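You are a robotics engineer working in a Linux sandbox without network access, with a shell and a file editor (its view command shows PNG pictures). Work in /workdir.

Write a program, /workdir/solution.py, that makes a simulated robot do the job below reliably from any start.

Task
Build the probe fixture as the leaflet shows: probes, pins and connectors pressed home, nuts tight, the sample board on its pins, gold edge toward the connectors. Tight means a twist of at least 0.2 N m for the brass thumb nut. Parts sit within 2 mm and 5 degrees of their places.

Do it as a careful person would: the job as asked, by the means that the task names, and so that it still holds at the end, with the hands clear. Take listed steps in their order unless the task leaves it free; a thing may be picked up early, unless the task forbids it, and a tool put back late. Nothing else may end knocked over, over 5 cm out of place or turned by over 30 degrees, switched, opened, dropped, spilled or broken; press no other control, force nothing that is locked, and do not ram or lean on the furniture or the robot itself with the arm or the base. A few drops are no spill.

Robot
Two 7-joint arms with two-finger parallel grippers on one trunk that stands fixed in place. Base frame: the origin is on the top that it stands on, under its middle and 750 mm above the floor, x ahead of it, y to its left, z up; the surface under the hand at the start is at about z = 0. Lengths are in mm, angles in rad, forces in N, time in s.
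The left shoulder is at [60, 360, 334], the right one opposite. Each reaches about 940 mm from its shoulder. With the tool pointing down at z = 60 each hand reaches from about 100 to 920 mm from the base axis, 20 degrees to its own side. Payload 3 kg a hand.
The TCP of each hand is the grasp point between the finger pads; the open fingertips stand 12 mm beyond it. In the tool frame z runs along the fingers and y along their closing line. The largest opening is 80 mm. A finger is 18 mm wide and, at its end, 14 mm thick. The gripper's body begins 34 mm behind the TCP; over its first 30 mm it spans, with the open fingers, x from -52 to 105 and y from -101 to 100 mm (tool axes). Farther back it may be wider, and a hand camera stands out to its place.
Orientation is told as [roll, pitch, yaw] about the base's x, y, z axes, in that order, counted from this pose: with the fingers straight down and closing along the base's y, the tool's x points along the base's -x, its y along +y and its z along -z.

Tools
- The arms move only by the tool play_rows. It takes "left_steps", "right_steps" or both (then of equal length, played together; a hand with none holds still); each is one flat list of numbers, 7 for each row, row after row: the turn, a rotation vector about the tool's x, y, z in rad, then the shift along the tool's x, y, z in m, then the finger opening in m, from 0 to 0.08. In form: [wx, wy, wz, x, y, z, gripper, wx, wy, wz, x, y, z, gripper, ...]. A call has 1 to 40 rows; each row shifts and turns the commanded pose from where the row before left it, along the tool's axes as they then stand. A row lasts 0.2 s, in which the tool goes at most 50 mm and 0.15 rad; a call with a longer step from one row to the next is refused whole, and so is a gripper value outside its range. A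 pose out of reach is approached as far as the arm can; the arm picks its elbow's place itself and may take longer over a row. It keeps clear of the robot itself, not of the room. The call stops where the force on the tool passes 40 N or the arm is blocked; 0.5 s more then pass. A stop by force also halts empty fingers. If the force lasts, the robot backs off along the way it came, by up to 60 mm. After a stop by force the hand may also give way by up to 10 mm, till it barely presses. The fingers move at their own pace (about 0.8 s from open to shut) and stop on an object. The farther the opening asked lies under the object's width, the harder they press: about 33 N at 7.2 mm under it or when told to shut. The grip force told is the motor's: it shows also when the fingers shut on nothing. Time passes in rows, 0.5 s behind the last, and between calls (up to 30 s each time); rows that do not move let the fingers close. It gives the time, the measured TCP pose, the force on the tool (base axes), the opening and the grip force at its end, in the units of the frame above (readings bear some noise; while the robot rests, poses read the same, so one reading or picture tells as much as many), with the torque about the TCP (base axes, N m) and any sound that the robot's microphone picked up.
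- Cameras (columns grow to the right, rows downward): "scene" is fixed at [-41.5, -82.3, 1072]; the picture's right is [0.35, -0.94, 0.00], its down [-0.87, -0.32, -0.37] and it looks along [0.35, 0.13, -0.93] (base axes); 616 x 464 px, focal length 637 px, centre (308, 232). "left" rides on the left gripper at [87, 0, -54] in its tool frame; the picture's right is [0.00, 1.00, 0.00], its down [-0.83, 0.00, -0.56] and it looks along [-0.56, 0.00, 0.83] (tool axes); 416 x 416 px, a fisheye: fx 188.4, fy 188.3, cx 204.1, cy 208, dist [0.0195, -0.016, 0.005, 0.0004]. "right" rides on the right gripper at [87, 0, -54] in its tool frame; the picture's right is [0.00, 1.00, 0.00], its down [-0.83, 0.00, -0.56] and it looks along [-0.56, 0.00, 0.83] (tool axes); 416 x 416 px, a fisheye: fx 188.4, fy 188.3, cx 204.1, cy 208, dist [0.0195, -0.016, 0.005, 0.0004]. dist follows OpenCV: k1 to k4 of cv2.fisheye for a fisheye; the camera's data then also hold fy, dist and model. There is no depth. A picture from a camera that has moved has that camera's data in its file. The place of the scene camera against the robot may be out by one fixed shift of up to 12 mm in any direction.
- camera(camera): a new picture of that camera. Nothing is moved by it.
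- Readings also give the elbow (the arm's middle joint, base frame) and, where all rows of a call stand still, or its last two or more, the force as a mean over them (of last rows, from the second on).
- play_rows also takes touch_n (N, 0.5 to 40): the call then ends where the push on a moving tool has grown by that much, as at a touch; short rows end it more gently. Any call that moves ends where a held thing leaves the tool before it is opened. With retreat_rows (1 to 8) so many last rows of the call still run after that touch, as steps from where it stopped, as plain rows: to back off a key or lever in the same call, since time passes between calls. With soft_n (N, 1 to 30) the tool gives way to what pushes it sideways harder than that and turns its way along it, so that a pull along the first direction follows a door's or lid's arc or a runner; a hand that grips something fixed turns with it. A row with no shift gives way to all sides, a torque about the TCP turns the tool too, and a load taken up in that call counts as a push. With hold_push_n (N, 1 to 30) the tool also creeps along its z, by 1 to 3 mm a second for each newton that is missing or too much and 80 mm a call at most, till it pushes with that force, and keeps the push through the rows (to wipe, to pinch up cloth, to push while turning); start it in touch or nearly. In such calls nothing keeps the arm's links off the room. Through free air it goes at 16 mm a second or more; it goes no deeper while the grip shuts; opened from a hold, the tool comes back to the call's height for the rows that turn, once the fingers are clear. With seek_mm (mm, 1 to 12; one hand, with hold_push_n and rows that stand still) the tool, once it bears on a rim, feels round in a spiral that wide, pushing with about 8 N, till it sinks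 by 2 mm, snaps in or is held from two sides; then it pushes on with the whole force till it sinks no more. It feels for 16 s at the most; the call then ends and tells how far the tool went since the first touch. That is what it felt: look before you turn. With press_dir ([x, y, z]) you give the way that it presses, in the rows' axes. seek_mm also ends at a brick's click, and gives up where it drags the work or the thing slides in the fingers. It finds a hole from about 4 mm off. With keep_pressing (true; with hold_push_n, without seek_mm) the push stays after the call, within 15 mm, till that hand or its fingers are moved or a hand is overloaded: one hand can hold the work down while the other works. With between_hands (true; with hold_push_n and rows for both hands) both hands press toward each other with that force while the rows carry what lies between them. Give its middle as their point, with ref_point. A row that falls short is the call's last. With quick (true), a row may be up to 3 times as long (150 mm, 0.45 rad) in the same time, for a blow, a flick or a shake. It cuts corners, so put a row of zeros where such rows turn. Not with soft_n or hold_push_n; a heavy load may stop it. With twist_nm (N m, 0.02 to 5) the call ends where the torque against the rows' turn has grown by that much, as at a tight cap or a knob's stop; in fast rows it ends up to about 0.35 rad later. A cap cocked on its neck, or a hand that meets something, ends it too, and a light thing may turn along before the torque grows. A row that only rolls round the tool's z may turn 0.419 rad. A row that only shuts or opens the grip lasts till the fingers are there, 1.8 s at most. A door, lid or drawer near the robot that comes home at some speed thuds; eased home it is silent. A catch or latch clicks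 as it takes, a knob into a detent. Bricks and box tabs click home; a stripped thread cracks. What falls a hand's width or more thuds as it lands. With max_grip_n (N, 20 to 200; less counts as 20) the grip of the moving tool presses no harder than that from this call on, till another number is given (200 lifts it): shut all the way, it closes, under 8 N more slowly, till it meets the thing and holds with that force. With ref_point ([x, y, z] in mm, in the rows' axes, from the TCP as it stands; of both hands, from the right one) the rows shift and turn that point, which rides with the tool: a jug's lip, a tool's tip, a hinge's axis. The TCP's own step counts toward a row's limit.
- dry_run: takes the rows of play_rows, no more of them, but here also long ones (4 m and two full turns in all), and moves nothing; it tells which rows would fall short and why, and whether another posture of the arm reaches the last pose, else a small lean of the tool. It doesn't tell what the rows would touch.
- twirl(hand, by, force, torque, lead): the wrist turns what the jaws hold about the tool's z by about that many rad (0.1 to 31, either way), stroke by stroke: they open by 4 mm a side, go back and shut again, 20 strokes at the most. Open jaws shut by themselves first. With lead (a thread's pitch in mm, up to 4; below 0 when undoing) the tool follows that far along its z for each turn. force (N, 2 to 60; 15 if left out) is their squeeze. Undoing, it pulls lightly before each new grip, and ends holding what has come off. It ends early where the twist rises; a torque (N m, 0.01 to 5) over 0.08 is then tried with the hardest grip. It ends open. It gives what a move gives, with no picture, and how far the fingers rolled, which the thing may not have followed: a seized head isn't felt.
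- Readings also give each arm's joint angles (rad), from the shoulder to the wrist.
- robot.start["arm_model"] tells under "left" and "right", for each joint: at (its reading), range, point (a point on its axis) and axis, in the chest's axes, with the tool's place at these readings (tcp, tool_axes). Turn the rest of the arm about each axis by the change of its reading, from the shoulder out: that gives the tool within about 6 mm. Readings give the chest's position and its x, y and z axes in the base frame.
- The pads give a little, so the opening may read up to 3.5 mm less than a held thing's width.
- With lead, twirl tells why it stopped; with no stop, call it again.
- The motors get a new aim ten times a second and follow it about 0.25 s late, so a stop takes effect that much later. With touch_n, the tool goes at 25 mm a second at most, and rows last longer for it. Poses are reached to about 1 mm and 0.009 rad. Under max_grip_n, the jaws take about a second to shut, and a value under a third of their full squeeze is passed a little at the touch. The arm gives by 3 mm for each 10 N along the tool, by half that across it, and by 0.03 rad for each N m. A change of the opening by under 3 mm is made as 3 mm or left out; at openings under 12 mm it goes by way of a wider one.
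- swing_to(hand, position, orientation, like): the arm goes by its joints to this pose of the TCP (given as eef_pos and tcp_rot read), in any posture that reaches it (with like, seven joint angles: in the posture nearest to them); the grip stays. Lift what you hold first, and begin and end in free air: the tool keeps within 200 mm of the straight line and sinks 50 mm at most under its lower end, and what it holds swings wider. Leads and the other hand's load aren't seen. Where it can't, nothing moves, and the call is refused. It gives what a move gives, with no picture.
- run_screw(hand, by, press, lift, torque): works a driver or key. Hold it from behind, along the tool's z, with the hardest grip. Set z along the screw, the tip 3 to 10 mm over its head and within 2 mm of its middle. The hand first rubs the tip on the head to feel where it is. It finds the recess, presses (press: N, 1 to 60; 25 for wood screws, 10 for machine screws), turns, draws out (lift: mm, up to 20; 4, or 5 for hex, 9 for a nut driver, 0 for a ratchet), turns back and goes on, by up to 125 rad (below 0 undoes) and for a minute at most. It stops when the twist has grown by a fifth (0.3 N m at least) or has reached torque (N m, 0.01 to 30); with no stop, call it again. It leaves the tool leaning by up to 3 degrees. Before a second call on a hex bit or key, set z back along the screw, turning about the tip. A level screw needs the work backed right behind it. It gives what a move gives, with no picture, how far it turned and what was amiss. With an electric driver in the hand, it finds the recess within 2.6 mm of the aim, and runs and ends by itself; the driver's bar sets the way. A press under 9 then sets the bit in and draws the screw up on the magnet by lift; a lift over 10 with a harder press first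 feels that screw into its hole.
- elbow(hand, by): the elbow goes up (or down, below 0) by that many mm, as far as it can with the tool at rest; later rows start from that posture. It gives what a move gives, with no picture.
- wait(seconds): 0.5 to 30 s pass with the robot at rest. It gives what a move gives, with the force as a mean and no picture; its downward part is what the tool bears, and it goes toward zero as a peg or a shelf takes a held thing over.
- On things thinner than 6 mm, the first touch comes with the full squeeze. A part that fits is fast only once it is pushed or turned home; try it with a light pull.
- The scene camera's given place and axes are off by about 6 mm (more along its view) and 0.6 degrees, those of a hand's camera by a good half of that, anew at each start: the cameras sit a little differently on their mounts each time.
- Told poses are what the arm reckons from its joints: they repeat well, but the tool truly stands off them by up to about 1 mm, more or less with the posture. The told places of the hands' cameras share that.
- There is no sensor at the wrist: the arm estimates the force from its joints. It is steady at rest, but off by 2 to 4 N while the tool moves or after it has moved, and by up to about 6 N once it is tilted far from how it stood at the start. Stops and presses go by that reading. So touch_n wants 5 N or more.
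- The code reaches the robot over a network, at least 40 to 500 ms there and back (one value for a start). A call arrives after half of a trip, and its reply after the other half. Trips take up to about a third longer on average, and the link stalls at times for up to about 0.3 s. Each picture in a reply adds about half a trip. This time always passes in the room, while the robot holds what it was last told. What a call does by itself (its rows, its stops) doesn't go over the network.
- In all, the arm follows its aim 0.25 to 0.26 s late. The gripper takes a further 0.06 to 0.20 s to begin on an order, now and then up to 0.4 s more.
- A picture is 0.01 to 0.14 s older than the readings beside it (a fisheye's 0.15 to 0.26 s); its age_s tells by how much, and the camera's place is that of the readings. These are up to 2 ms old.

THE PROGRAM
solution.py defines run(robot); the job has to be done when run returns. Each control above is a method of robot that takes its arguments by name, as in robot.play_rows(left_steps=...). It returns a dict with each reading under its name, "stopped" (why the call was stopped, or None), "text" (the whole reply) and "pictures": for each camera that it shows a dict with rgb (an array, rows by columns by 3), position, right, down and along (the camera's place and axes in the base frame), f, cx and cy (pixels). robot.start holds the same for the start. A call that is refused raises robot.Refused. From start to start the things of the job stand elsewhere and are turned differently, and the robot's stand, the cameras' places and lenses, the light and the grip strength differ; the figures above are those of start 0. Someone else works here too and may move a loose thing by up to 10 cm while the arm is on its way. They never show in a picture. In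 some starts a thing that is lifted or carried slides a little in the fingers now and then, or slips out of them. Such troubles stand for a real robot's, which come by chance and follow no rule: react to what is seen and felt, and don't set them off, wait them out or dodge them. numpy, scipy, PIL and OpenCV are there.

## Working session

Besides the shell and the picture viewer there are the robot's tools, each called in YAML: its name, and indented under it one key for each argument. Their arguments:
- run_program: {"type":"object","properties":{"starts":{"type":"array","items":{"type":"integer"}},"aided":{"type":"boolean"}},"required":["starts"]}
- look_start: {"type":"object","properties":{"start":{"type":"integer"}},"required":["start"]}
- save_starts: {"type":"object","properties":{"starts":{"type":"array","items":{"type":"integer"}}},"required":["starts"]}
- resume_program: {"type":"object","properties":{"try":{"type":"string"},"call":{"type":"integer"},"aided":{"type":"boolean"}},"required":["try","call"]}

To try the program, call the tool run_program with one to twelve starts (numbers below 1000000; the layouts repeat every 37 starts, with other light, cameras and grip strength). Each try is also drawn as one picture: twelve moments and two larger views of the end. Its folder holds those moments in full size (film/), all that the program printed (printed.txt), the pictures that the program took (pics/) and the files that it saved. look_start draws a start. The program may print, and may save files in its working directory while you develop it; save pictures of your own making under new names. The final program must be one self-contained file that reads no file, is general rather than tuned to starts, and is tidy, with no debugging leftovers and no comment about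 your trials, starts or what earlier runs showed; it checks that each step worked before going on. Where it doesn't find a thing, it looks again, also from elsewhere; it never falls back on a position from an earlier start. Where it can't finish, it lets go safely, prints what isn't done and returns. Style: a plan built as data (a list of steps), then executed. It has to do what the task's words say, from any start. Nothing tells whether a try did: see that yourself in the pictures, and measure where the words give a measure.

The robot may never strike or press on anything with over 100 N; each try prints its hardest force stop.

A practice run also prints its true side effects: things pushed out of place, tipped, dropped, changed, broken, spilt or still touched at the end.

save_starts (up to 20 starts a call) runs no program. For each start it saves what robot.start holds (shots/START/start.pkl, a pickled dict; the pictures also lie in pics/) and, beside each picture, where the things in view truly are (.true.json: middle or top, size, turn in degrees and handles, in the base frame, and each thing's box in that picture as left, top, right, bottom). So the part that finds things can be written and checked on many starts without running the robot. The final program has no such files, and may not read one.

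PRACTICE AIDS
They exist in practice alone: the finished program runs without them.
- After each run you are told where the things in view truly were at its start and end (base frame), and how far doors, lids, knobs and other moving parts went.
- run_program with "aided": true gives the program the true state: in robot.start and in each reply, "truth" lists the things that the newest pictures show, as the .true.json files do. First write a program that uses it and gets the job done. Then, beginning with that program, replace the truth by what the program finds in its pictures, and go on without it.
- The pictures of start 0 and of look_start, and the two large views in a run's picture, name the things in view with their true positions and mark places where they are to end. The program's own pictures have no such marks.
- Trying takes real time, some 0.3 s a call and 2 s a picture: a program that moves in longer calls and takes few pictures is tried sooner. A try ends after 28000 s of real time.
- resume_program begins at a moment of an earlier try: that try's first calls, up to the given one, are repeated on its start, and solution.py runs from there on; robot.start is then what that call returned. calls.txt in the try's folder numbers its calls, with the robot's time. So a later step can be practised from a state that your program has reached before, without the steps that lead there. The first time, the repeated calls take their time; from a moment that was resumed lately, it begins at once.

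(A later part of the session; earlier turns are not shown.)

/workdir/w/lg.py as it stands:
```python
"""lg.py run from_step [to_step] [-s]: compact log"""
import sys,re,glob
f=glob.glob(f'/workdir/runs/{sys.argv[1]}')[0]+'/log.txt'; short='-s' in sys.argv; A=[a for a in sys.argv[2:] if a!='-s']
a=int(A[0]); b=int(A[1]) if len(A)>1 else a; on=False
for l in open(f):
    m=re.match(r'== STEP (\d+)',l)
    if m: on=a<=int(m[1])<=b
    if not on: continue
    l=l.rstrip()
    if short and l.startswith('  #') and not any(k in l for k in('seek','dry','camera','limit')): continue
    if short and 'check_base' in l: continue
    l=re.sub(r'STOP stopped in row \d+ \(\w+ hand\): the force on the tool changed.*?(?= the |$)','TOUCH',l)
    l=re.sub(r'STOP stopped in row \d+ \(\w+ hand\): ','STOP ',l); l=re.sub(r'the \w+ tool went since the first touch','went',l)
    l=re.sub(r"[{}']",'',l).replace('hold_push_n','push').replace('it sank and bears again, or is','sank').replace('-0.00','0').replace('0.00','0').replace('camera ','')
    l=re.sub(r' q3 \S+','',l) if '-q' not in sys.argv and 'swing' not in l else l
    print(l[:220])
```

View /workdir/w/m.png

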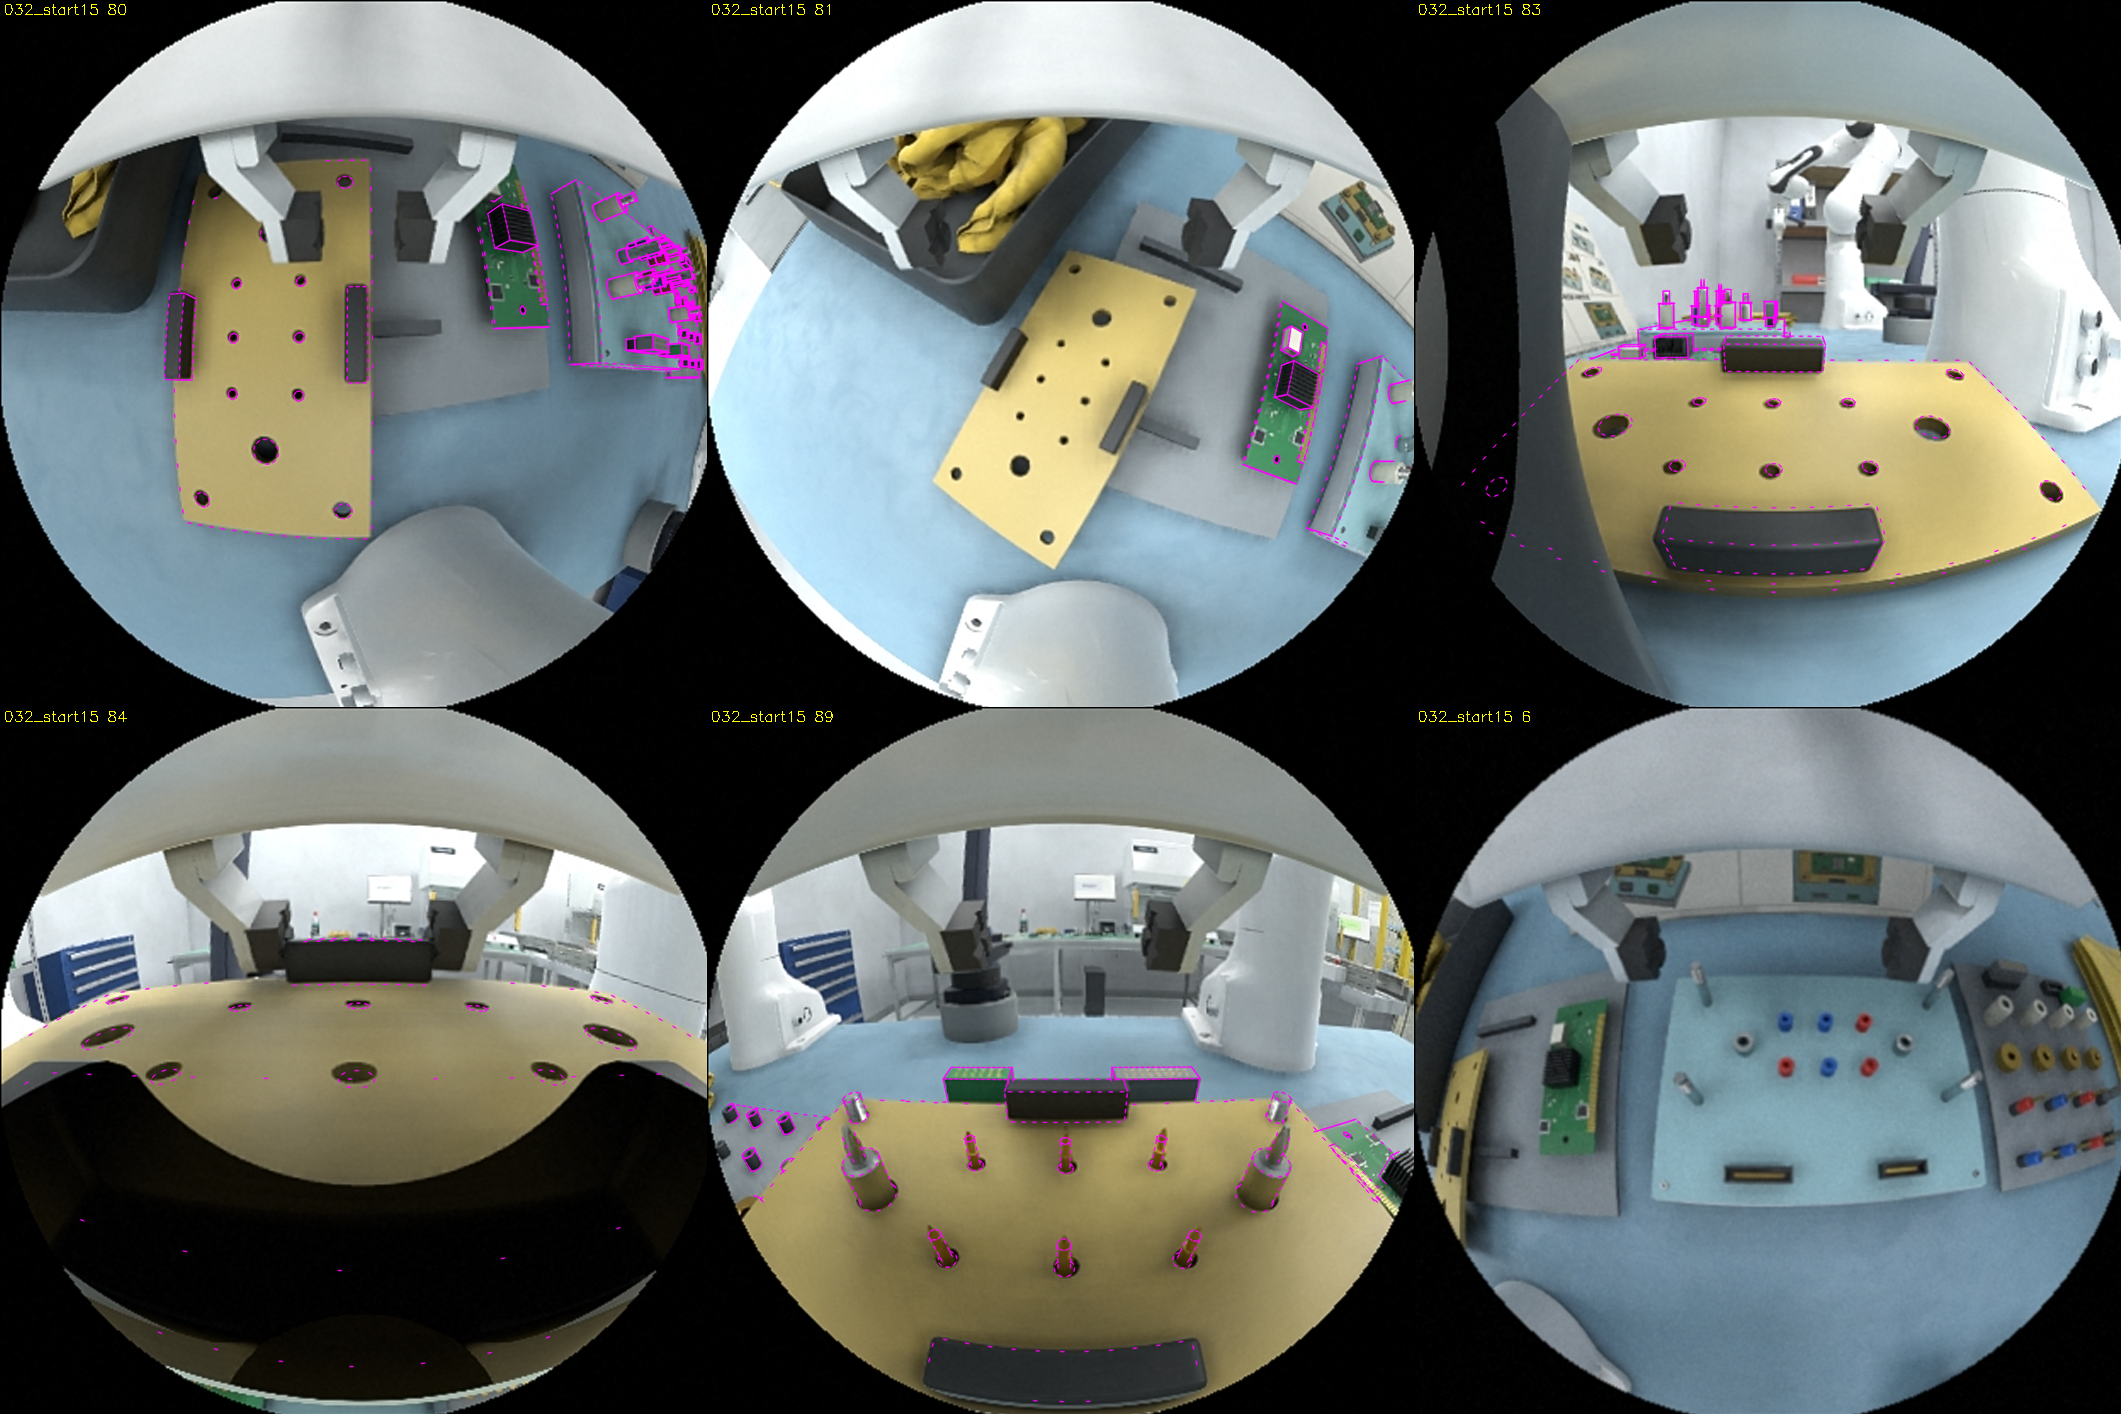

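```bash
cd /workdir/w; python3 lg.py 032_start18 11 14 | grep -B16 -A22 "get hold" | cut -c1-200; python3 lg.py 032_start22 16 16 | grep -B14 -A8 "get hold" | cut -c1-200; python3 lg.py 032_start15 1 1 | cut -c1-170 | tail -42
```

```text
   as_seen: spacer 0.08 (160.0,59.3,53.3) t0.0 y119.5 TRUE (161,60,49) t0 y-129
   as_seen: spacer 0.08 (160.1,59.3,56.0) t0.1 y119.5 TRUE (161,60,49) t0 y-129
  #354 561s r 7r touch_n: 6 (160.0,58.3,62.5) (-0.01,-0.01,2.09) F (-1,1,1) Mz0.16 o24.1 g0 q7 -0.68
  #355 562s r 1r  (160.0,58.3,62.6) (-0.01,-0.01,2.09) F (-1,1,1) Mz0.13 o16.9 g44 q7 -0.68
  #356 563s r 1r  (160.0,58.3,62.6) (-0.01,-0.01,2.09) F (-1,1,0) Mz0.14 o24.0 g0 q7 -0.68
  #357 564s r 4r  (159.6,57.7,113.0) (-0.01,-0.01,2.09) F (-1,2,-3) Mz-0.03 o24.0 g0 q7 -0.73
== STEP 14 the spacer at (-86, 58) after call 357 at 564s
WAY 13.5 spacer (442.2,-309.4,9.6) t90.0 y114.9 | r c5.8 g2.2 w17 t0 z14 play13 | l c0.5 g0.7 w17 t0 z65 play7 HANDOVER
  #359 599s r 20r  (446.0,-317.2,69.7) (0,0,2.01) F (0,1,0) Mz0.06 o30.0 g0 q7 -2.15
  #360 599s right shot 72
   grasp: spacer 0.43 (441.4,-309.2,9.5) t90.1 y113.7 TRUE (442,-309,8) t90 y24
  #361 601s r 4r touch_n: 6 (445.1,-317.2,48.4) (0,0.01,2.02) F (0,2,0) Mz-0.02 o30.0 g0 q7 -2.23 TOUCH
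  #362 602s r 5r touch_n: 6 (445.3,-317.3,47.8) (0.01,0.01,2.02) F (-0,2,-0) Mz-0.07 o30.0 g0 q7 -2.23 TOUCH
  #363 603s r 5r touch_n: 6 (445.6,-317.2,47.4) (0.01,0.01,2.02) F (-1,1,-1) Mz0.03 o30.0 g0 q7 -2.23 TOUCH
  #364 604s r 1r  (445.5,-317.0,47.5) (0,0.01,2.02) F (-1,1,-1) Mz0.01 o30.0 g0 q7 -2.23
  #365 605s r 3r  (445.1,-317.3,68.8) (0,0.01,2.02) F (0,1,-2) Mz-0.15 o30.0 g0 q7 -2.13
MISHAP the fingers didnt get hold of the spacer
DO hunt
  #367 607s r 9r  (435.4,-300.9,110.2) (0,0,2.09) F (-0,1,1) Mz0.13 o80.0 g0 q7 -1.93
  #368 607s right shot 73
  #369 608s r 2r  (435.9,-300.7,160.6) (0,0,2.09) F (0,1,-2) Mz0.10 o80.0 g0 q7 -1.77
  #370 610s r swing_to hand: right, position: [436.0258538698039, -300.42405617190684, 160.0], orientation: [0.0, 0.0, 2.0943951023931953], like: [0.1569113108238116, -0.195, -0.0, 2.782, -0.22, 0.529
  #372 614s r 19r  (450.5,-304.0,110.0) (0,0,0.53) F (-2,-0,-1) Mz0.23 o80.0 g0 q7 -0.37
  #373 614s right shot 74
DO look_closer
  #375 619s r 16r  (453.6,-319.7,108.2) (0,0,-0.52) F (-1,0,0) Mz0.19 o80.0 g0 q7 0.64
  #376 619s right shot 75
  #378 622s r 12r  (449.7,-323.4,108.0) (0,0,-1.05) F (-1,-0,-0) Mz0.04 o80.0 g0 q7 1.15
  #379 622s right shot 76
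NOTE spacer 0.88 (441.4,-309.5,8.5) t90.0 y113.5 TRUE (442,-309,8) t90 y24
WAY 15.0 spacer (441.4,-309.5,8.5) t90.0 y113.5 | r c6.5 g3.0 w17 t0 z16 play13 | l c0.5 g0.7 w17 t0 z65 play7 HANDOVER
  #381 655s r 10r  (438.1,-301.6,70.7) (0,0,-1.16) F (-0,1,0) Mz0.30 o30.4 g0 q7 1.40
  #382 655s right shot 77
   grasp: spacer 0.88 (441.3,-309.9,8.6) t90.1 y-67.7 TRUE (442,-309,8) t90 y24
  #383 657s r 4r touch_n: 6 (437.7,-301.8,48.3) (0,0,-1.16) F (-1,1,1) Mz0.08 o30.4 g0 q7 1.41
  #384 659s r 5r touch_n: 6 (438.2,-302.5,15.9) (0,0,-1.15) F (-1,1,-0) Mz0.03 o30.4 g0 q7 1.43
  #385 660s r 1r  (438.1,-302.5,15.8) (0,0,-1.15) F (-1,1,-0) Mz0.03 o15.8 g44 q7 1.43
  #386 662s r 4r  (437.6,-302.3,46.4) (0,0,-1.16) F (-0,1,-3) Mz0 o15.8 g45 q7 1.40
DO hand_over
  #458 767s l 8r  (340.6,-53.8,110.4) (0,0,-1.58) F (-1,1,1) Mz0.08 o80.2 g0 q7 -0.54
  #459 767s left shot 91
  #461 772s l 20r  (330.0,-43.7,110.2) (0,0,3.14) F (-0,2,0) Mz-0.07 o80.2 g0 q7 -2.08
  #462 772s left shot 92
NOTE nut 0.65 (314.6,-55.4,14.3) t0.0 y-4.6
WAY 1.1 nut (334.7,-9.6,15.1) t0.0 y-81.6 | l c0.3 g0.0 w25 t0 z23 play13 | l c0.8 g0.0 w25 t0 z84 play7
  #464 777s l 16r  (334.9,-9.4,78.1) (0,0,-2.21) F (1,0,2) Mz0.04 o38.4 g0 q7 -1.17
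  #465 777s left shot 93
   grasp: nut 0.72 (334.5,-9.9,15.2) t0.1 y-126.9
  #466 779s l 4r touch_n: 6 (334.7,-9.7,55.5) (0,0,-2.22) F (1,0,3) Mz0.31 o38.4 g0 q7 -1.16
  #467 781s l 5r touch_n: 6 (335.1,-10.0,34.4) (0,0,-2.22) F (1,2,2) Mz0.11 o38.4 g0 q7 -1.13 TOUCH
  #468 782s l 3r touch_n: 6 (335.1,-10.2,34.4) (0,0,-2.22) F (1,2,1) Mz0.07 o38.4 g0 q7 -1.13 TOUCH
  #469 783s l 1r  (334.2,-10.0,34.3) (0,0,-2.22) F (0,1,0) Mz0.07 o38.4 g0 q7 -1.13
  #470 784s l 4r  (334.4,-10.1,77.9) (0,0,-2.22) F (0,0,-1) Mz0.09 o38.4 g0 q7 -1.18
MISHAP the fingers didnt get hold of the nut
  #472 791s l 31r  (254.1,739.8,339.7) (0,-0.01,0) F (-3,0,-1) Mz-0.01 o38.4 g0 q7 -0.90
DO hunt
  #474 798s r 31r  (341.5,-9.9,107.9) (0,0,0.01) F (-0,0,1) Mz0.13 o79.4 g0 q7 1.10
  #475 798s right shot 94
  #476 800s r 2r  (341.7,-9.4,160.2) (0,0,0.01) F (2,1,-2) Mz-0.05 o79.4 g0 q7 0.91
  #477 802s r swing_to hand: right, position: [342.17399208229494, -9.894186365163616, 160.0], orientation: [0.0, 0.0, 0.0], like: [0.8922875170588362, 0.021, 0.0, 2.566, -0.033, 0.559, 0.892287517058
  #479 806s r 19r  (334.3,0.0,109.5) (0,0,1.57) F (2,2,1) Mz0.03 o79.4 g0 q7 -0.55
  #480 806s right shot 95
  #107 236s r 2r  (317.9,142.8,62.0) (0,0,1.84) F (-2,4,-3) Mz-0.02 o10.1 g29 q7 -0.58
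  #108 237s r 3r  (318.1,141.5,76.4) (0,0,1.83) F (0,-0,-0) Mz-0.13 o10.1 g28 q7 -0.58
  #109 238s r 2r  (318.6,142.2,80.1) (0,0,1.83) F (-1,-1,1) Mz-0.15 o10.1 g29 q7 -0.59
  #110 238s right shot 25
HOLD (318.2,142.7,81.0) t0.1 y-74.9 TRUE (318,142,80) t1 y-120 tcp in part (0.6,0.3,21.7) lean (-0.0,0.0) best 0.39
   check_base: base 0.63 (315.3,115.3,39.6) t0.0 y-90.1 TRUE (315,115,40) t0 y-90
  #111 241s r 4r  (318.6,142.0,71.8) (0,0,1.83) F (-1,0,1) Mz0 o10.1 g29 q7 -0.58
  #112 242s r 9r touch_n: 6 (318.4,142.8,68.3) (0,0,1.83) F (-1,0,1) Mz0.02 o10.1 g29 q7 -0.57 TOUCH
  #113 244s r 3r  (319.1,142.0,70.4) (0,0,1.83) F (-1,1,-1) Mz-0.06 o10.1 g29 q7 -0.58
  #114 246s r 9r touch_n: 6 (318.7,142.7,68.0) (0,0,1.83) F (-1,1,-0) Mz-0.01 o10.1 g29 q7 -0.58 TOUCH
  #115 247s r 3r  (319.5,142.1,70.9) (0,0,1.83) F (-0,-0,-0) Mz-0.02 o10.1 g29 q7 -0.58
  #116 249s r 9r touch_n: 6 (319.6,141.6,67.7) (0,0,1.83) F (0,2,0) Mz-0.16 o10.1 g30 q7 -0.58 TOUCH
  #117 250s r 3r  (318.6,143.4,70.8) (0.01,-0.01,1.83) F (-0,-0,0) Mz0.08 o10.1 g29 q7 -0.58
  #118 252s r 9r touch_n: 6 (318.8,143.7,67.8) (0.01,-0.01,1.82) F (-1,0,1) Mz-0.12 o10.1 g28 q7 -0.58 TOUCH
  #119 254s r 3r  (319.0,141.9,70.8) (0,0,1.84) F (-0,0,-0) Mz-0.06 o10.1 g29 q7 -0.58
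  #120 255s r 9r touch_n: 6 (318.6,141.7,67.5) (0,0,1.84) F (-2,-1,0) Mz0.01 o10.1 g29 q7 -0.58 TOUCH
  #121 257s r 3r  (319.2,142.5,70.6) (0,0,1.83) F (-0,0,-1) Mz-0.11 o10.1 g29 q7 -0.57
  #122 258s r 9r touch_n: 6 (319.0,142.8,67.0) (0,0,1.83) F (-2,-1,2) Mz-0.15 o10.1 g29 q7 -0.56 TOUCH
  #123 260s r 3r  (319.0,143.8,71.3) (0,0,1.83) F (-0,-0,0) Mz-0.22 o10.1 g29 q7 -0.57
  #124 262s r 9r touch_n: 6 (318.7,144.6,67.5) (0,0,1.83) F (-0,-0,0) Mz-0.07 o10.1 g29 q7 -0.56 TOUCH
  #125 264s r 3r  (317.3,142.9,70.5) (0,0,1.84) F (-1,2,-0) Mz-0.11 o10.1 g29 q7 -0.57
  #126 265s r 9r touch_n: 6 (318.1,143.0,66.9) (0,0,1.83) F (1,0,1) Mz-0.19 o10.1 g29 q7 -0.57 TOUCH
  #127 267s r 3r  (319.7,142.6,70.4) (0.01,-0.01,1.84) F (0,0,-0) Mz-0.09 o10.1 g30 q7 -0.59
  #128 268s r 9r touch_n: 6 (319.8,143.1,67.3) (0.01,-0.01,1.84) F (-1,0,0) Mz-0.08 o10.1 g29 q7 -0.58 TOUCH
  #129 270s r 3r  (318.3,142.7,71.1) (0,0,1.83) F (-1,1,0) Mz-0.13 o10.1 g29 q7 -0.56
  #130 272s r 9r touch_n: 6 (318.2,142.8,66.9) (0,0,1.83) F (-1,1,2) Mz-0.17 o10.1 g29 q7 -0.56 TOUCH
  #131 273s r 2r  (317.6,142.0,72.7) (0,0,1.83) F (-0,1,-0) Mz-0.13 o10.1 g29 q7 -0.56
  #132 274s r 2r  (318.3,143.1,76.6) (0,0,1.83) F (-1,0,0) Mz-0.14 o10.1 g29 q7 -0.57
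  #133 274s right shot 26
HOLD (317.8,143.7,77.7) t0.1 y-75.3 TRUE (318,143,78) t1 y-120 tcp in part (0.7,0.3,21.5) lean (-0.0,-0.0) best 0.40
   check_base: base 0.65 (315.3,115.3,39.4) t0.0 y-90.0 TRUE (315,115,40) t0 y-90
  #134 277s r 3r  (317.6,142.2,70.7) (0,0,1.83) F (-0,1,2) Mz-0.08 o10.1 g29 q7 -0.56
  #135 279s r 9r touch_n: 6 (318.2,142.9,63.5) (0,0,1.84) F (-0,0,-0) Mz-0.13 o10.1 g29 q7 -0.57 TOUCH
  #136 282s r 12r touch_n: 21 (318.1,142.8,58.4) (0,-0.01,1.84) F (-1,2,13) Mz-0.10 o10.1 g29 q7 -0.56  heard: snap
  #137 283s r 2r  (318.1,142.9,58.4) (0,0,1.84) F (-1,1,1) Mz-0.08 o10.1 g29 q7 -0.56
  #138 285s r 1r  (318.1,142.8,59.3) (0,0,1.84) F (-0,0,0) Mz-0.08 o18.1 g0 q7 -0.56
  #139 286s r 4r  (317.8,142.8,108.8) (0,0,1.83) F (0,-0,-1) Mz-0.19 o18.1 g0 q7 -0.59
  #140 286s right shot 27
   check_base: base 0.64 (315.0,115.1,39.5) t0.0 y-90.1 TRUE (315,115,40) t0 y-90
   as_seen: red probe 0.55 (318.0,143.1,59.3) t0.1 y-75.1 TRUE (318,143,60) t1 y-120
   as_seen: red probe 0.50 (318.1,143.0,60.5) t0.1 y-75.1 TRUE (318,143,60) t1 y-120
   as_seen: red probe 0.20 (318.0,143.1,66.2) t0.1 y-75.1 TRUE (318,143,60) t1 y-120
```

```bash
cd /workdir/w; wc -l src/*.py; cat src/10_head.py src/20_shape.py src/30_models.py
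```

```text
   96 src/10_head.py
  118 src/20_shape.py
  180 src/30_models.py
  184 src/40_view.py
  229 src/50_match.py
  170 src/60_arm.py
  142 src/70_plan.py
  219 src/80_bench.py
  390 src/85_job.py
   37 src/90_plan.py
 1765 total
"""Builds the probe fixture with two arms and their hand cameras.

Lengths are in mm and angles in rad. Things are modelled as a few rods and blocks, whose
edges and colours are matched to the pictures. PLAN, at the end, lists the steps of the job.
"""
from collections import namedtuple
from copy import copy
from dataclasses import dataclass, replace
from functools import lru_cache
from itertools import product

import cv2
import numpy as np
from scipy.spatial.transform import Rotation

# ---------------------------------------------------------------- geometry

X, Y, Z = np.eye(3)


def turn(vector):
    return Rotation.from_rotvec(vector).as_matrix()


def turn_of(matrix):
    return Rotation.from_matrix(matrix).as_rotvec()


def length(vector):
    return np.linalg.norm(vector, axis=-1)


def unit(vector):
    return vector / (length(vector)[..., None] + 1e-9)


def beyond(vector, leeway):
    """The part of a vector that exceeds the leeway."""
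    return unit(vector) * max(0, length(vector) - leeway)


def wrap(angle, period=2 * np.pi):
    return (angle + period / 2) % period - period / 2


def spread(low, high, step):
    """The middles of equal pieces of low..high, none longer than step."""
    count = max(1, int(np.ceil((high - low) / step)))
    return low + (np.arange(count) + 0.5) * (high - low) / count


class Pose:
    """A rigid placement: axes R (as columns) and origin p."""

    def __init__(self, R=np.eye(3), p=(0, 0, 0)):
        self.R, self.p = np.array(R, float), np.array(p, float)

    def __call__(self, points):
        return np.asarray(points) @ self.R.T + self.p

    def __matmul__(self, other):
        return Pose(self.R @ other.R, self(other.p))

    def __add__(self, shift):
        return Pose(self.R, self.p + shift)

    def inverse(self):
        return Pose(self.R.T, -self.R.T @ self.p)

    def turned(self, vector, pivot):
        R = turn(vector)
        return Pose(R @ self.R, R @ (self.p - pivot) + pivot)

    @property
    def yaw(self):
        return np.arctan2(self.R[1, 0], self.R[0, 0])


def tool_axes(yaw, pitch=0.0, roll=0.0):
    return Rotation.from_euler("xyz", [roll, pitch, yaw]).as_matrix() @ np.diag([-1.0, 1, -1])


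def tilt_of(direction):
    """The turn that takes the vertical to a direction."""
    return unit(np.cross(Z, direction)) * np.arccos(np.clip(direction[2], -1, 1))


def angle_between(one, other):
    return np.arccos(np.clip(((one.R * other.R).sum() - 1) / 2, -1, 1))


def around(point, reach):
    """A square area: least and most x, then y."""
    return point[0] - reach, point[0] + reach, point[1] - reach, point[1] + reach


# ---------------------------------------------------------------- shapes

# rims: the ends of a rod, lower and upper, that show an edge.
Solid = namedtuple("Solid", "middle half round colour rims", defaults=[()])


def rod(radius, low, high, colour=None, x=0, y=0, rims=(-1, 1)):
    return Solid((x, y, (low + high) / 2), (radius, radius, (high - low) / 2), True, colour, rims)


def block(long, wide, low, high, colour=None, x=0, y=0):
    return Solid((x, y, (low + high) / 2), (long / 2, wide / 2, (high - low) / 2), False, colour)


def hole(radius, level, x=0, y=0):
    return rod(radius, level, level, None, x, y, rims=[1 if level else -1])


def edges_of(solid, step):
    """Rows of: place (3), direction (3), the two faces' normals (3, 3), radius, angle from the eye."""
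    middle, half, none = np.array(solid.middle, float), np.array(solid.half, float), np.zeros(3)
    if solid.round:
        for side, angle in product(solid.rims, spread(0, 2 * np.pi, min(1.0, step / half[0]))):
            yield [*(middle + side * half[2] * Z), *none, *(side * Z), *none, half[0], angle]
        for side, level in product((-1, 1) if half[2] else (), spread(-half[2], half[2], step)):
            yield [*(middle + level * Z), *Z, *Z, *-Z, half[0], side * np.pi / 2]
        return
    for (i, j, k), a, b in product(((0, 1, 2), (1, 2, 0), (2, 0, 1)), (-1, 1), (-1, 1)):
        along, first, second = np.eye(3)[i], a * np.eye(3)[j], b * np.eye(3)[k]
        for t in spread(-half[i], half[i], step * max(1, half[i] / 30)) if half[i] > 2 else ():
            yield [*(middle + t * along + (first + second) * half), *along, *first, *second, 0, 0]


def points_in(solid, step, reach=1.0):
    """A grid of points through the solid, out to the given share of its size."""
    lines = [np.linspace(-h, h, int(np.ceil(2 * h / step)) + 1) for h in np.array(solid.half) * reach]
    grid = np.array(list(product(*lines)))
    if solid.round:
        grid[:, :2] *= np.minimum(1, solid.half[0] * reach / (length(grid[:, :2]) + 1e-9))[:, None]
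    return grid + solid.middle


class Shape:
    """Rods along z and blocks, in a thing's own frame. The first solid is its main body."""

    def __init__(self, *solids, step=3.0, middle=None):
        self.solids = solids
        self.bulk = [s for s in solids if s.half[2] > 0]
        self.middles = np.array([s.middle for s in self.bulk], float)
        self.halves = np.array([s.half for s in self.bulk], float)
        self.round = np.array([s.round for s in self.bulk])
        self.middle = np.array(middle or solids[0].middle, float)
        self.radius = (length(self.middles - self.middle) + length(self.halves)).max()
        self.edges = np.array([row for s in solids for row in edges_of(s, step)], np.float32)
        alike = np.hstack([self.edges[:, 3:13], (self.edges[:, 13] * self.edges[:, 5])[:, None]])
        self.groups = np.concatenate([[0], np.cumsum(np.diff(alike, axis=0).any(1))])
        cloud = np.vstack([points_in(s, max(5, step / 3)) for s in self.bulk])
        self.cloud = cloud[self.gap(cloud) > -0.5]
        self.core = points_in(solids[0], max(4, max(solids[0].half) / 3), 0.6)
        spots = [(p, s.colour) for s in self.bulk if s.colour
                 for p in points_in(s, max(6, max(s.half) / 3), 0.7 if max(s.half) > 10 else 0.55)]
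        self.spots = np.array([p for p, _ in spots], np.float32).reshape(-1, 3)
        self.tints = np.array([colour for _, colour in spots])

    def outline(self, eye, stride=1):
        """Edge points, their directions and which face the eye, for eyes (n, 3) in the own frame."""
        place, direction, first, second = (self.edges[::stride, i:i + 3] for i in (0, 3, 6, 9))
        radius, angle = self.edges[::stride, 12:13], self.edges[::stride, 13]
        sight = eye[:, None] - place
        bearing = np.arctan2(sight[..., 1], sight[..., 0]) + angle
        cos, sin = np.cos(bearing), np.sin(bearing)
        outward, onward = np.stack([cos, sin, 0 * cos], -1), np.stack([-sin, cos, 0 * cos], -1)
        rim = ~direction.any(1)
        facing = ((sight * first).sum(-1) > 0) | ((sight * second).sum(-1) > 0) | (rim & (np.cos(angle) > 0))
        return place + radius * outward, direction + rim[:, None] * onward, facing

    def entries(self, eye, points, grow=0.0):
        """For each point and solid: at what share of the way from the eye the solid is entered."""
        start, way = eye - self.middles, (points - eye)[:, None] + 1e-7
        half = self.halves + grow
        ends = np.stack([(-half - start) / way, (half - start) / way])
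        enter, leave = ends.min(0).max(-1), ends.max(0).min(-1)
        a, b = (way[..., :2] ** 2).sum(-1), (way * start)[..., :2].sum(-1)
        square = b * b - a * ((start[:, :2] ** 2).sum(-1) - half[:, 0] ** 2)
        root = np.sqrt(np.abs(square)) * np.sign(square)
        enter = np.where(self.round, np.maximum(enter, (-b - root) / a), enter)
        leave = np.where(self.round, np.minimum(leave, (-b + root) / a), leave)
        return np.where((enter < leave) & (enter > 0), enter, np.inf)

    def tints_seen(self, eye):
        """For each coloured spot: the colour that the eye meets on the way to it, and where."""
        entries = self.entries(eye, self.spots)
        fronts = eye + np.minimum(entries.min(1), 1)[:, None] * (self.spots - eye)
        return np.array([solid.colour or "" for solid in self.bulk])[entries.argmin(1)], fronts

    def from_above(self, axes):
        """A copy without the edges and spots that mostly lie hidden when it rests with these axes."""
        eyes = self.middle + np.array([[110 * np.cos(a), 110 * np.sin(a), 200] for a in np.arange(12) * np.pi / 6]) @ axes
        points, _, facing = self.outline(eyes)
        shown = np.array([(self.entries(eye, row, -0.4) >= 1).all(1) for eye, row in zip(eyes, points)])
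        spots = np.mean([self.tints_seen(eye)[0] == self.tints for eye in eyes], 0) > 0.45
        seen = copy(self)
        seen.edges = self.edges[(shown & facing).sum(0) > 0.6 * facing.sum(0)]
        seen.spots, seen.tints = self.spots[spots], self.tints[spots]
        return seen

    def lowest(self, pose):
        return (self.middles @ pose.R[2] - self.halves @ np.abs(pose.R[2])).min() + pose.p[2]

    def gap(self, points):
        """The distance of each point from the shape; below zero inside it."""
        offset = np.abs(np.asarray(points)[:, None] - self.middles)
        over = offset - self.halves
        over[:, self.round, 0] = length(offset[:, self.round, :2]) - self.halves[self.round, 0]
        over[:, self.round, 1] = -np.inf
        return (length(np.maximum(over, 0)) + np.minimum(over.max(-1), 0)).min(1)


# ---------------------------------------------------------------- the things

# Colours against the gripper's white: log(R/G), log(B/G), leeway in both, least and most brightness.
COLOURS = {
    "red": (0.88, -0.07, 0.5, 0.3, 0.2, 2), "blue": (-0.37, 0.48, 0.3, 0.22, 0.2, 2),
    "green": (-0.65, -0.42, 0.45, 0.27, 0.2, 2), "brass": (0.18, -0.6, 0.17, 0.3, 0.2, 2),
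    "yellow": (0.12, -0.42, 0.14, 0.2, 0.4, 2), "cyan": (-0.19, 0.03, 0.1, 0.06, 0.55, 2),
    "white": (0.03, -0.06, 0.09, 0.08, 0.65, 2), "grey": (-0.02, 0.0, 0.11, 0.12, 0.3, 0.95),
    "steel": (-0.1, 0.02, 0.24, 0.15, 0.12, 2), "gleam": (-0.05, 0, 0.24, 0.15, 0.25, 3),
    "black": (0, 0, 0.4, 0.4, 0.01, 0.47), "paper": (0.03, -0.04, 0.11, 0.09, 0.4, 2),
    "cloth": (0.15, -0.85, 0.15, 0.25, 0.3, 2),
}
FAINT_EDGE, GLARE = 0.025, 235

BASE_TOP, SOCKET_TOP, STUD_TOP = 35, 46, 79
SOCKETS = {"red": [(-28, 3), (28, 3), (28, 37)], "blue": [(0, 3), (-28, 37), (0, 37)]}
BUSHINGS = [(-56, 20), (56, 20)]
STUDS = [(-86, -18), (86, 58), (86, -18), (-86, 58)]

BASE = Shape(
    block(227, 168, 0, BASE_TOP, "cyan"),
    *[solid for colour, places in SOCKETS.items() for x, y in places
      for solid in (rod(5, BASE_TOP, SOCKET_TOP, colour, x, y), hole(2, SOCKET_TOP, x, y))],
    *[solid for x, y in BUSHINGS for solid in (rod(7, BASE_TOP, SOCKET_TOP, None, x, y), hole(3.7, SOCKET_TOP, x, y))],
    *[rod(3.9, BASE_TOP, STUD_TOP, None, x, y) for x, y in STUDS],
    block(40, 10, BASE_TOP, SOCKET_TOP, "black", -45, -66), block(30, 10, BASE_TOP, SOCKET_TOP, "black", 45, -66), step=4)

PROBE_RACKS = list(product((-75, -25, 25), (-92, -46), [9]))
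PIN_RACKS = [(75, -92, 9), (75, -46, 9)]
CONNECTOR_RACKS = {44: (-45, 92, 11), 34: (47, 92, 11)}
TRAY = Shape(
    block(200, 230, 0, 7, "grey"), *[rod(5.8, 7, 19, "black", x, y) for x, y, _ in PROBE_RACKS],
    *[rod(8, 7, 19, "black", x, y) for x, y, _ in PIN_RACKS], *[rod(3, 7, 19, None, x, 46) for x in (-75, -25, 25, 75)],
    *[block(long + 1.4, 14.3, 7, 21, "black", x, y) for long, (x, y, _) in CONNECTOR_RACKS.items()], step=4)

PLATE = Shape(
    block(204, 104, 0, 5, "yellow"), *[block(42.6, 9, 5, 18, "black", y=side * 45) for side in (-1, 1)],
    *[hole(4.1, 5, x, y - 20) for x, y in STUDS], *[hole(6.3, 5, x, y - 20) for x, y in BUSHINGS],
    *[hole(2.3, 5, x, y - 20) for places in SOCKETS.values() for x, y in places], step=4)
BOARD = Shape(
    block(136, 55.6, 0, 2.2, "green"), block(26.4, 27.8, 2.2, 18.3, "black", y=4),
    block(102.6, 6.8, 1.8, 2.7, "yellow", y=-24.4), block(18.5, 12.6, 2.2, 11.5, "white", 34, 15),
    *[hole(2.5, 2.2, x, y - 20) for x, y in BUSHINGS], step=4)
LEAFLET = Shape(block(420, 305, -2, 0, "paper", y=152.5), step=3, middle=(0, 30, -1))
LEAFLET_STAND = Shape(block(450, 320, -140, 0, "paper", y=155), step=50)
SPACER = Shape(rod(8.8, 0, 29, "white"), hole(4.1, 29), hole(4.1, 0))
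NUT = Shape(rod(12.4, 4, 15.4, "brass"), rod(7.5, 0, 4, "brass"), hole(4.2, 15.4), hole(4.2, 0))


def probe(colour):
    return Shape(rod(5.4, 10, 24, colour), rod(1.5, 1.2, 10), rod(1.4, 24, 44))


def pin(colour):
    return Shape(rod(5.8, 10, 47, colour), rod(3.1, 0.5, 10, rims=[-1]), rod(1.8, 47, 57, rims=[]))


def connector(long, colour):
    return Shape(block(long - 0.4, 12.7, 8.5, 28, colour), block(long - 7.5, 6, 0, 8.5, "black"))


@lru_cache(None)
def hand(narrow, wide):
    """The gripper in its tool frame. Each finger fills its way between the two openings."""
    fingers = [block(20, thick + (wide - narrow) / 2, low, high, y=side * (thick + (wide + narrow) / 2) / 2)
               for thick, low, high in ((14, -8, 12), (21, -18, -8), (29, -34, -18)) for side in (-1, 1)]
    return Shape(*fingers, block(44, 204, -110, -34), block(27, 34, -80, -45, x=-38.5),
                 block(38, 34, -85, -49, x=91), rod(48, -260, -110), step=20)


MOUNT = Pose(Rotation.from_euler("zy", [np.pi / 2, -0.5968]).as_matrix(), (86.55, 0, -53.35))
PADS = Shape(*[block(17.8, 9, -6.3, 8.6, "black", y=side * 44.5) for side in (-1, 1)], step=2)

# A way to rest: its axes, the turn about the vertical after which it looks the same (0: any),
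# how far it may lean, the level of its foot where that is certain, the least score to be believed,
# and its shape where it then looks different.
Stance = namedtuple("Stance", "axes period lean level least shape", defaults=(1.0, None, 0.28, None))

# A way to be held: the tool's pose in the part's frame, the width between the pads, and how poor a hold it is
# (None: a makeshift, in which the part shifts as the fingers shut).
Grip = namedtuple("Grip", "pose width cost")


def tipped(*degrees, axis=Y, least=0.37, shape=None):
    return [Stance(turn(axis * np.radians(angle)), 2 * np.pi, least=least, shape=shape) for angle in degrees]


def upright(lean, least=0.28):
    return Stance(np.eye(3), 0, lean, least=least)


def grips(width, points, yaw=0.0, pitch=0.0, roll=0.0, backs=(0, 3.5), cost=0.0):
    """Grips at each of the points, best first: leaning or not, drawn back or not, the camera on either side."""
    leans = np.radians([0, 15, -15, 30, -30, 45, -45])
    for (rank, point), lean, back, way in product(enumerate(points), leans, backs, (0, np.pi)):
        R = tool_axes(yaw, pitch, roll) @ turn(lean * Y) @ turn(way * Z)
        yield Grip(Pose(R, point - back * R[:, 2]), width, cost + 0.7 * rank + 3 * abs(lean) + 0.25 * back)


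def side_grips(width, *levels, yaw=0.0, cost=0.5):
    return grips(width, [level * Z for level in levels], yaw, np.pi / 2, backs=(0, 4, 7), cost=cost)


def deep_grips(width, point, **how):
    """Grips in which the fingertips all but reach the level of the point."""
    return [grip._replace(pose=grip.pose + abs(grip.pose.R[2]) @ (10, 0, 12.6) * Z)
            for grip in grips(width, [point], backs=[0], **how)]


def spins(count):
    return [Pose(turn(2 * np.pi * i / count * Z)) for i in range(count)]


@dataclass(eq=False)
class Kind:
    """twins: the turns that leave it as it was; racks: its places on the tray; shown: the share of it that shows;
    lean: how far the tool may lean against it while it is put on."""
    name: str
    shape: Shape
    count: int
    stances: list
    twins: list = ()
    grips: list = ()
    racks: list = ()
    shown: float = 1.0
    lean: float = 1.0

    def __post_init__(self):
        def fits(grip):
            fingers = hand(grip.width + 5, grip.width + 12)
            return (fingers.gap(grip.pose.inverse()(self.shape.cloud)).min() > 0.5
                    and self.shape.gap(grip.pose(fingers.cloud)).min() > 0.3)

        self.round = self.shape.solids[0].round
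        self.grips = sorted(filter(fits, self.grips), key=lambda grip: grip.cost)

    def goes_on_in(self, grip):
        return abs(grip.pose.R[2, 2]) > np.cos(self.lean)


def probe_kind(colour):
    return Kind(f"{colour} probe", probe(colour), 3, [*tipped(90), upright(0.2), *tipped(45, 135)], spins(24),
                [*grips(11, [24.5 * Z], backs=(0, 2.5, 5)), *side_grips(11, 17, 6)], PROBE_RACKS)


def connector_kind(colour, long):
    along = [x * X for x in (0, long / 2 - 9, 9 - long / 2)]
    return Kind(f"{colour} connector", connector(long, colour), 1,
                [Stance(np.eye(3), np.pi, 0.2), *tipped(90, 45, axis=X), *tipped(90, 180, 45), *tipped(135, axis=X)], spins(2),
                [*grips(13, [25 * Z + x for x in along], backs=(0, 3, 6)), *grips(long, [25 * Z], np.pi / 2, cost=1),
                 *side_grips(long, 16, 11, yaw=np.pi / 2), *grips(13, [12 * Z + along[2]], pitch=np.pi / 2, cost=1),
                 *grips(13, [12 * Z], pitch=np.pi, cost=1), *grips(long, [12 * Z], np.pi / 2, np.pi, cost=1),
                 *grips(28, [14 * Z + x for x in along], roll=np.pi / 2, backs=(4, 7), cost=1)],
                [CONNECTOR_RACKS[long]])


FLAT = Stance(np.eye(3), 2 * np.pi, 0, 0)
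KINDS = {kind.name: kind for kind in (
    Kind("base", BASE, 1, [FLAT]),
    Kind("leaflet", LEAFLET, 1, [Stance(turn(-Z * np.pi / 2) @ turn(X * np.pi / 3), 1.2, 0, 4)], shown=0.8),
    Kind("plate", PLATE, 1, [Stance(np.eye(3), np.pi)], spins(2),
         [*deep_grips(10, (0, 45, 5)), *deep_grips(43, (0, 45, 5), yaw=np.pi / 2, cost=7)]),
    Kind("board", BOARD, 1, [Stance(np.eye(3), 2 * np.pi)], spins(1),
         [*grips(28, [(0, 4, 15.5)], backs=(0, 3, 6)), *grips(27, [(0, -4, 15.5)], np.pi / 2, backs=(0, 3, 6), cost=1.5)]),
    Kind("tray", TRAY, 1, [FLAT], shown=0.45),
    probe_kind("red"), probe_kind("blue"),
    Kind("pin", pin("steel"), 2,
         [*tipped(90, least=0.25, shape=pin("gleam")), upright(0.2, 0.36), *tipped(50, 130, least=0.28, shape=pin("gleam"))],
         spins(24), [*grips(12, [36 * Z, 42 * Z]), *side_grips(12, 28, 16)], PIN_RACKS),
    Kind("nut", NUT, 4, [upright(0.3), *tipped(90, 40, 135, 180)], spins(24),
         [*grips(25, [15.5 * Z]), *side_grips(25, 10), *grips(25, [2.5 * Z], pitch=np.pi, cost=1)], lean=0.3),
    Kind("spacer", SPACER, 4, [upright(0.1), Stance(turn(Y * np.pi / 2), np.pi, least=0.33), *tipped(35)],
         spins(24) + [Pose(turn(np.pi * Y), 29 * Z) @ spin for spin in spins(24)],
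         [*grips(17, [27 * Z, 30 * Z]), *side_grips(17, 14.5, 6),
          *grips(29, [(x, 0, 14.5) for x in (0, 5, -5)], roll=np.pi / 2, backs=(4,), cost=1)], shown=0.7),
    connector_kind("green", 34), connector_kind("grey", 44),
)}
LARGE = "base", "leaflet", "plate", "board", "tray"
```

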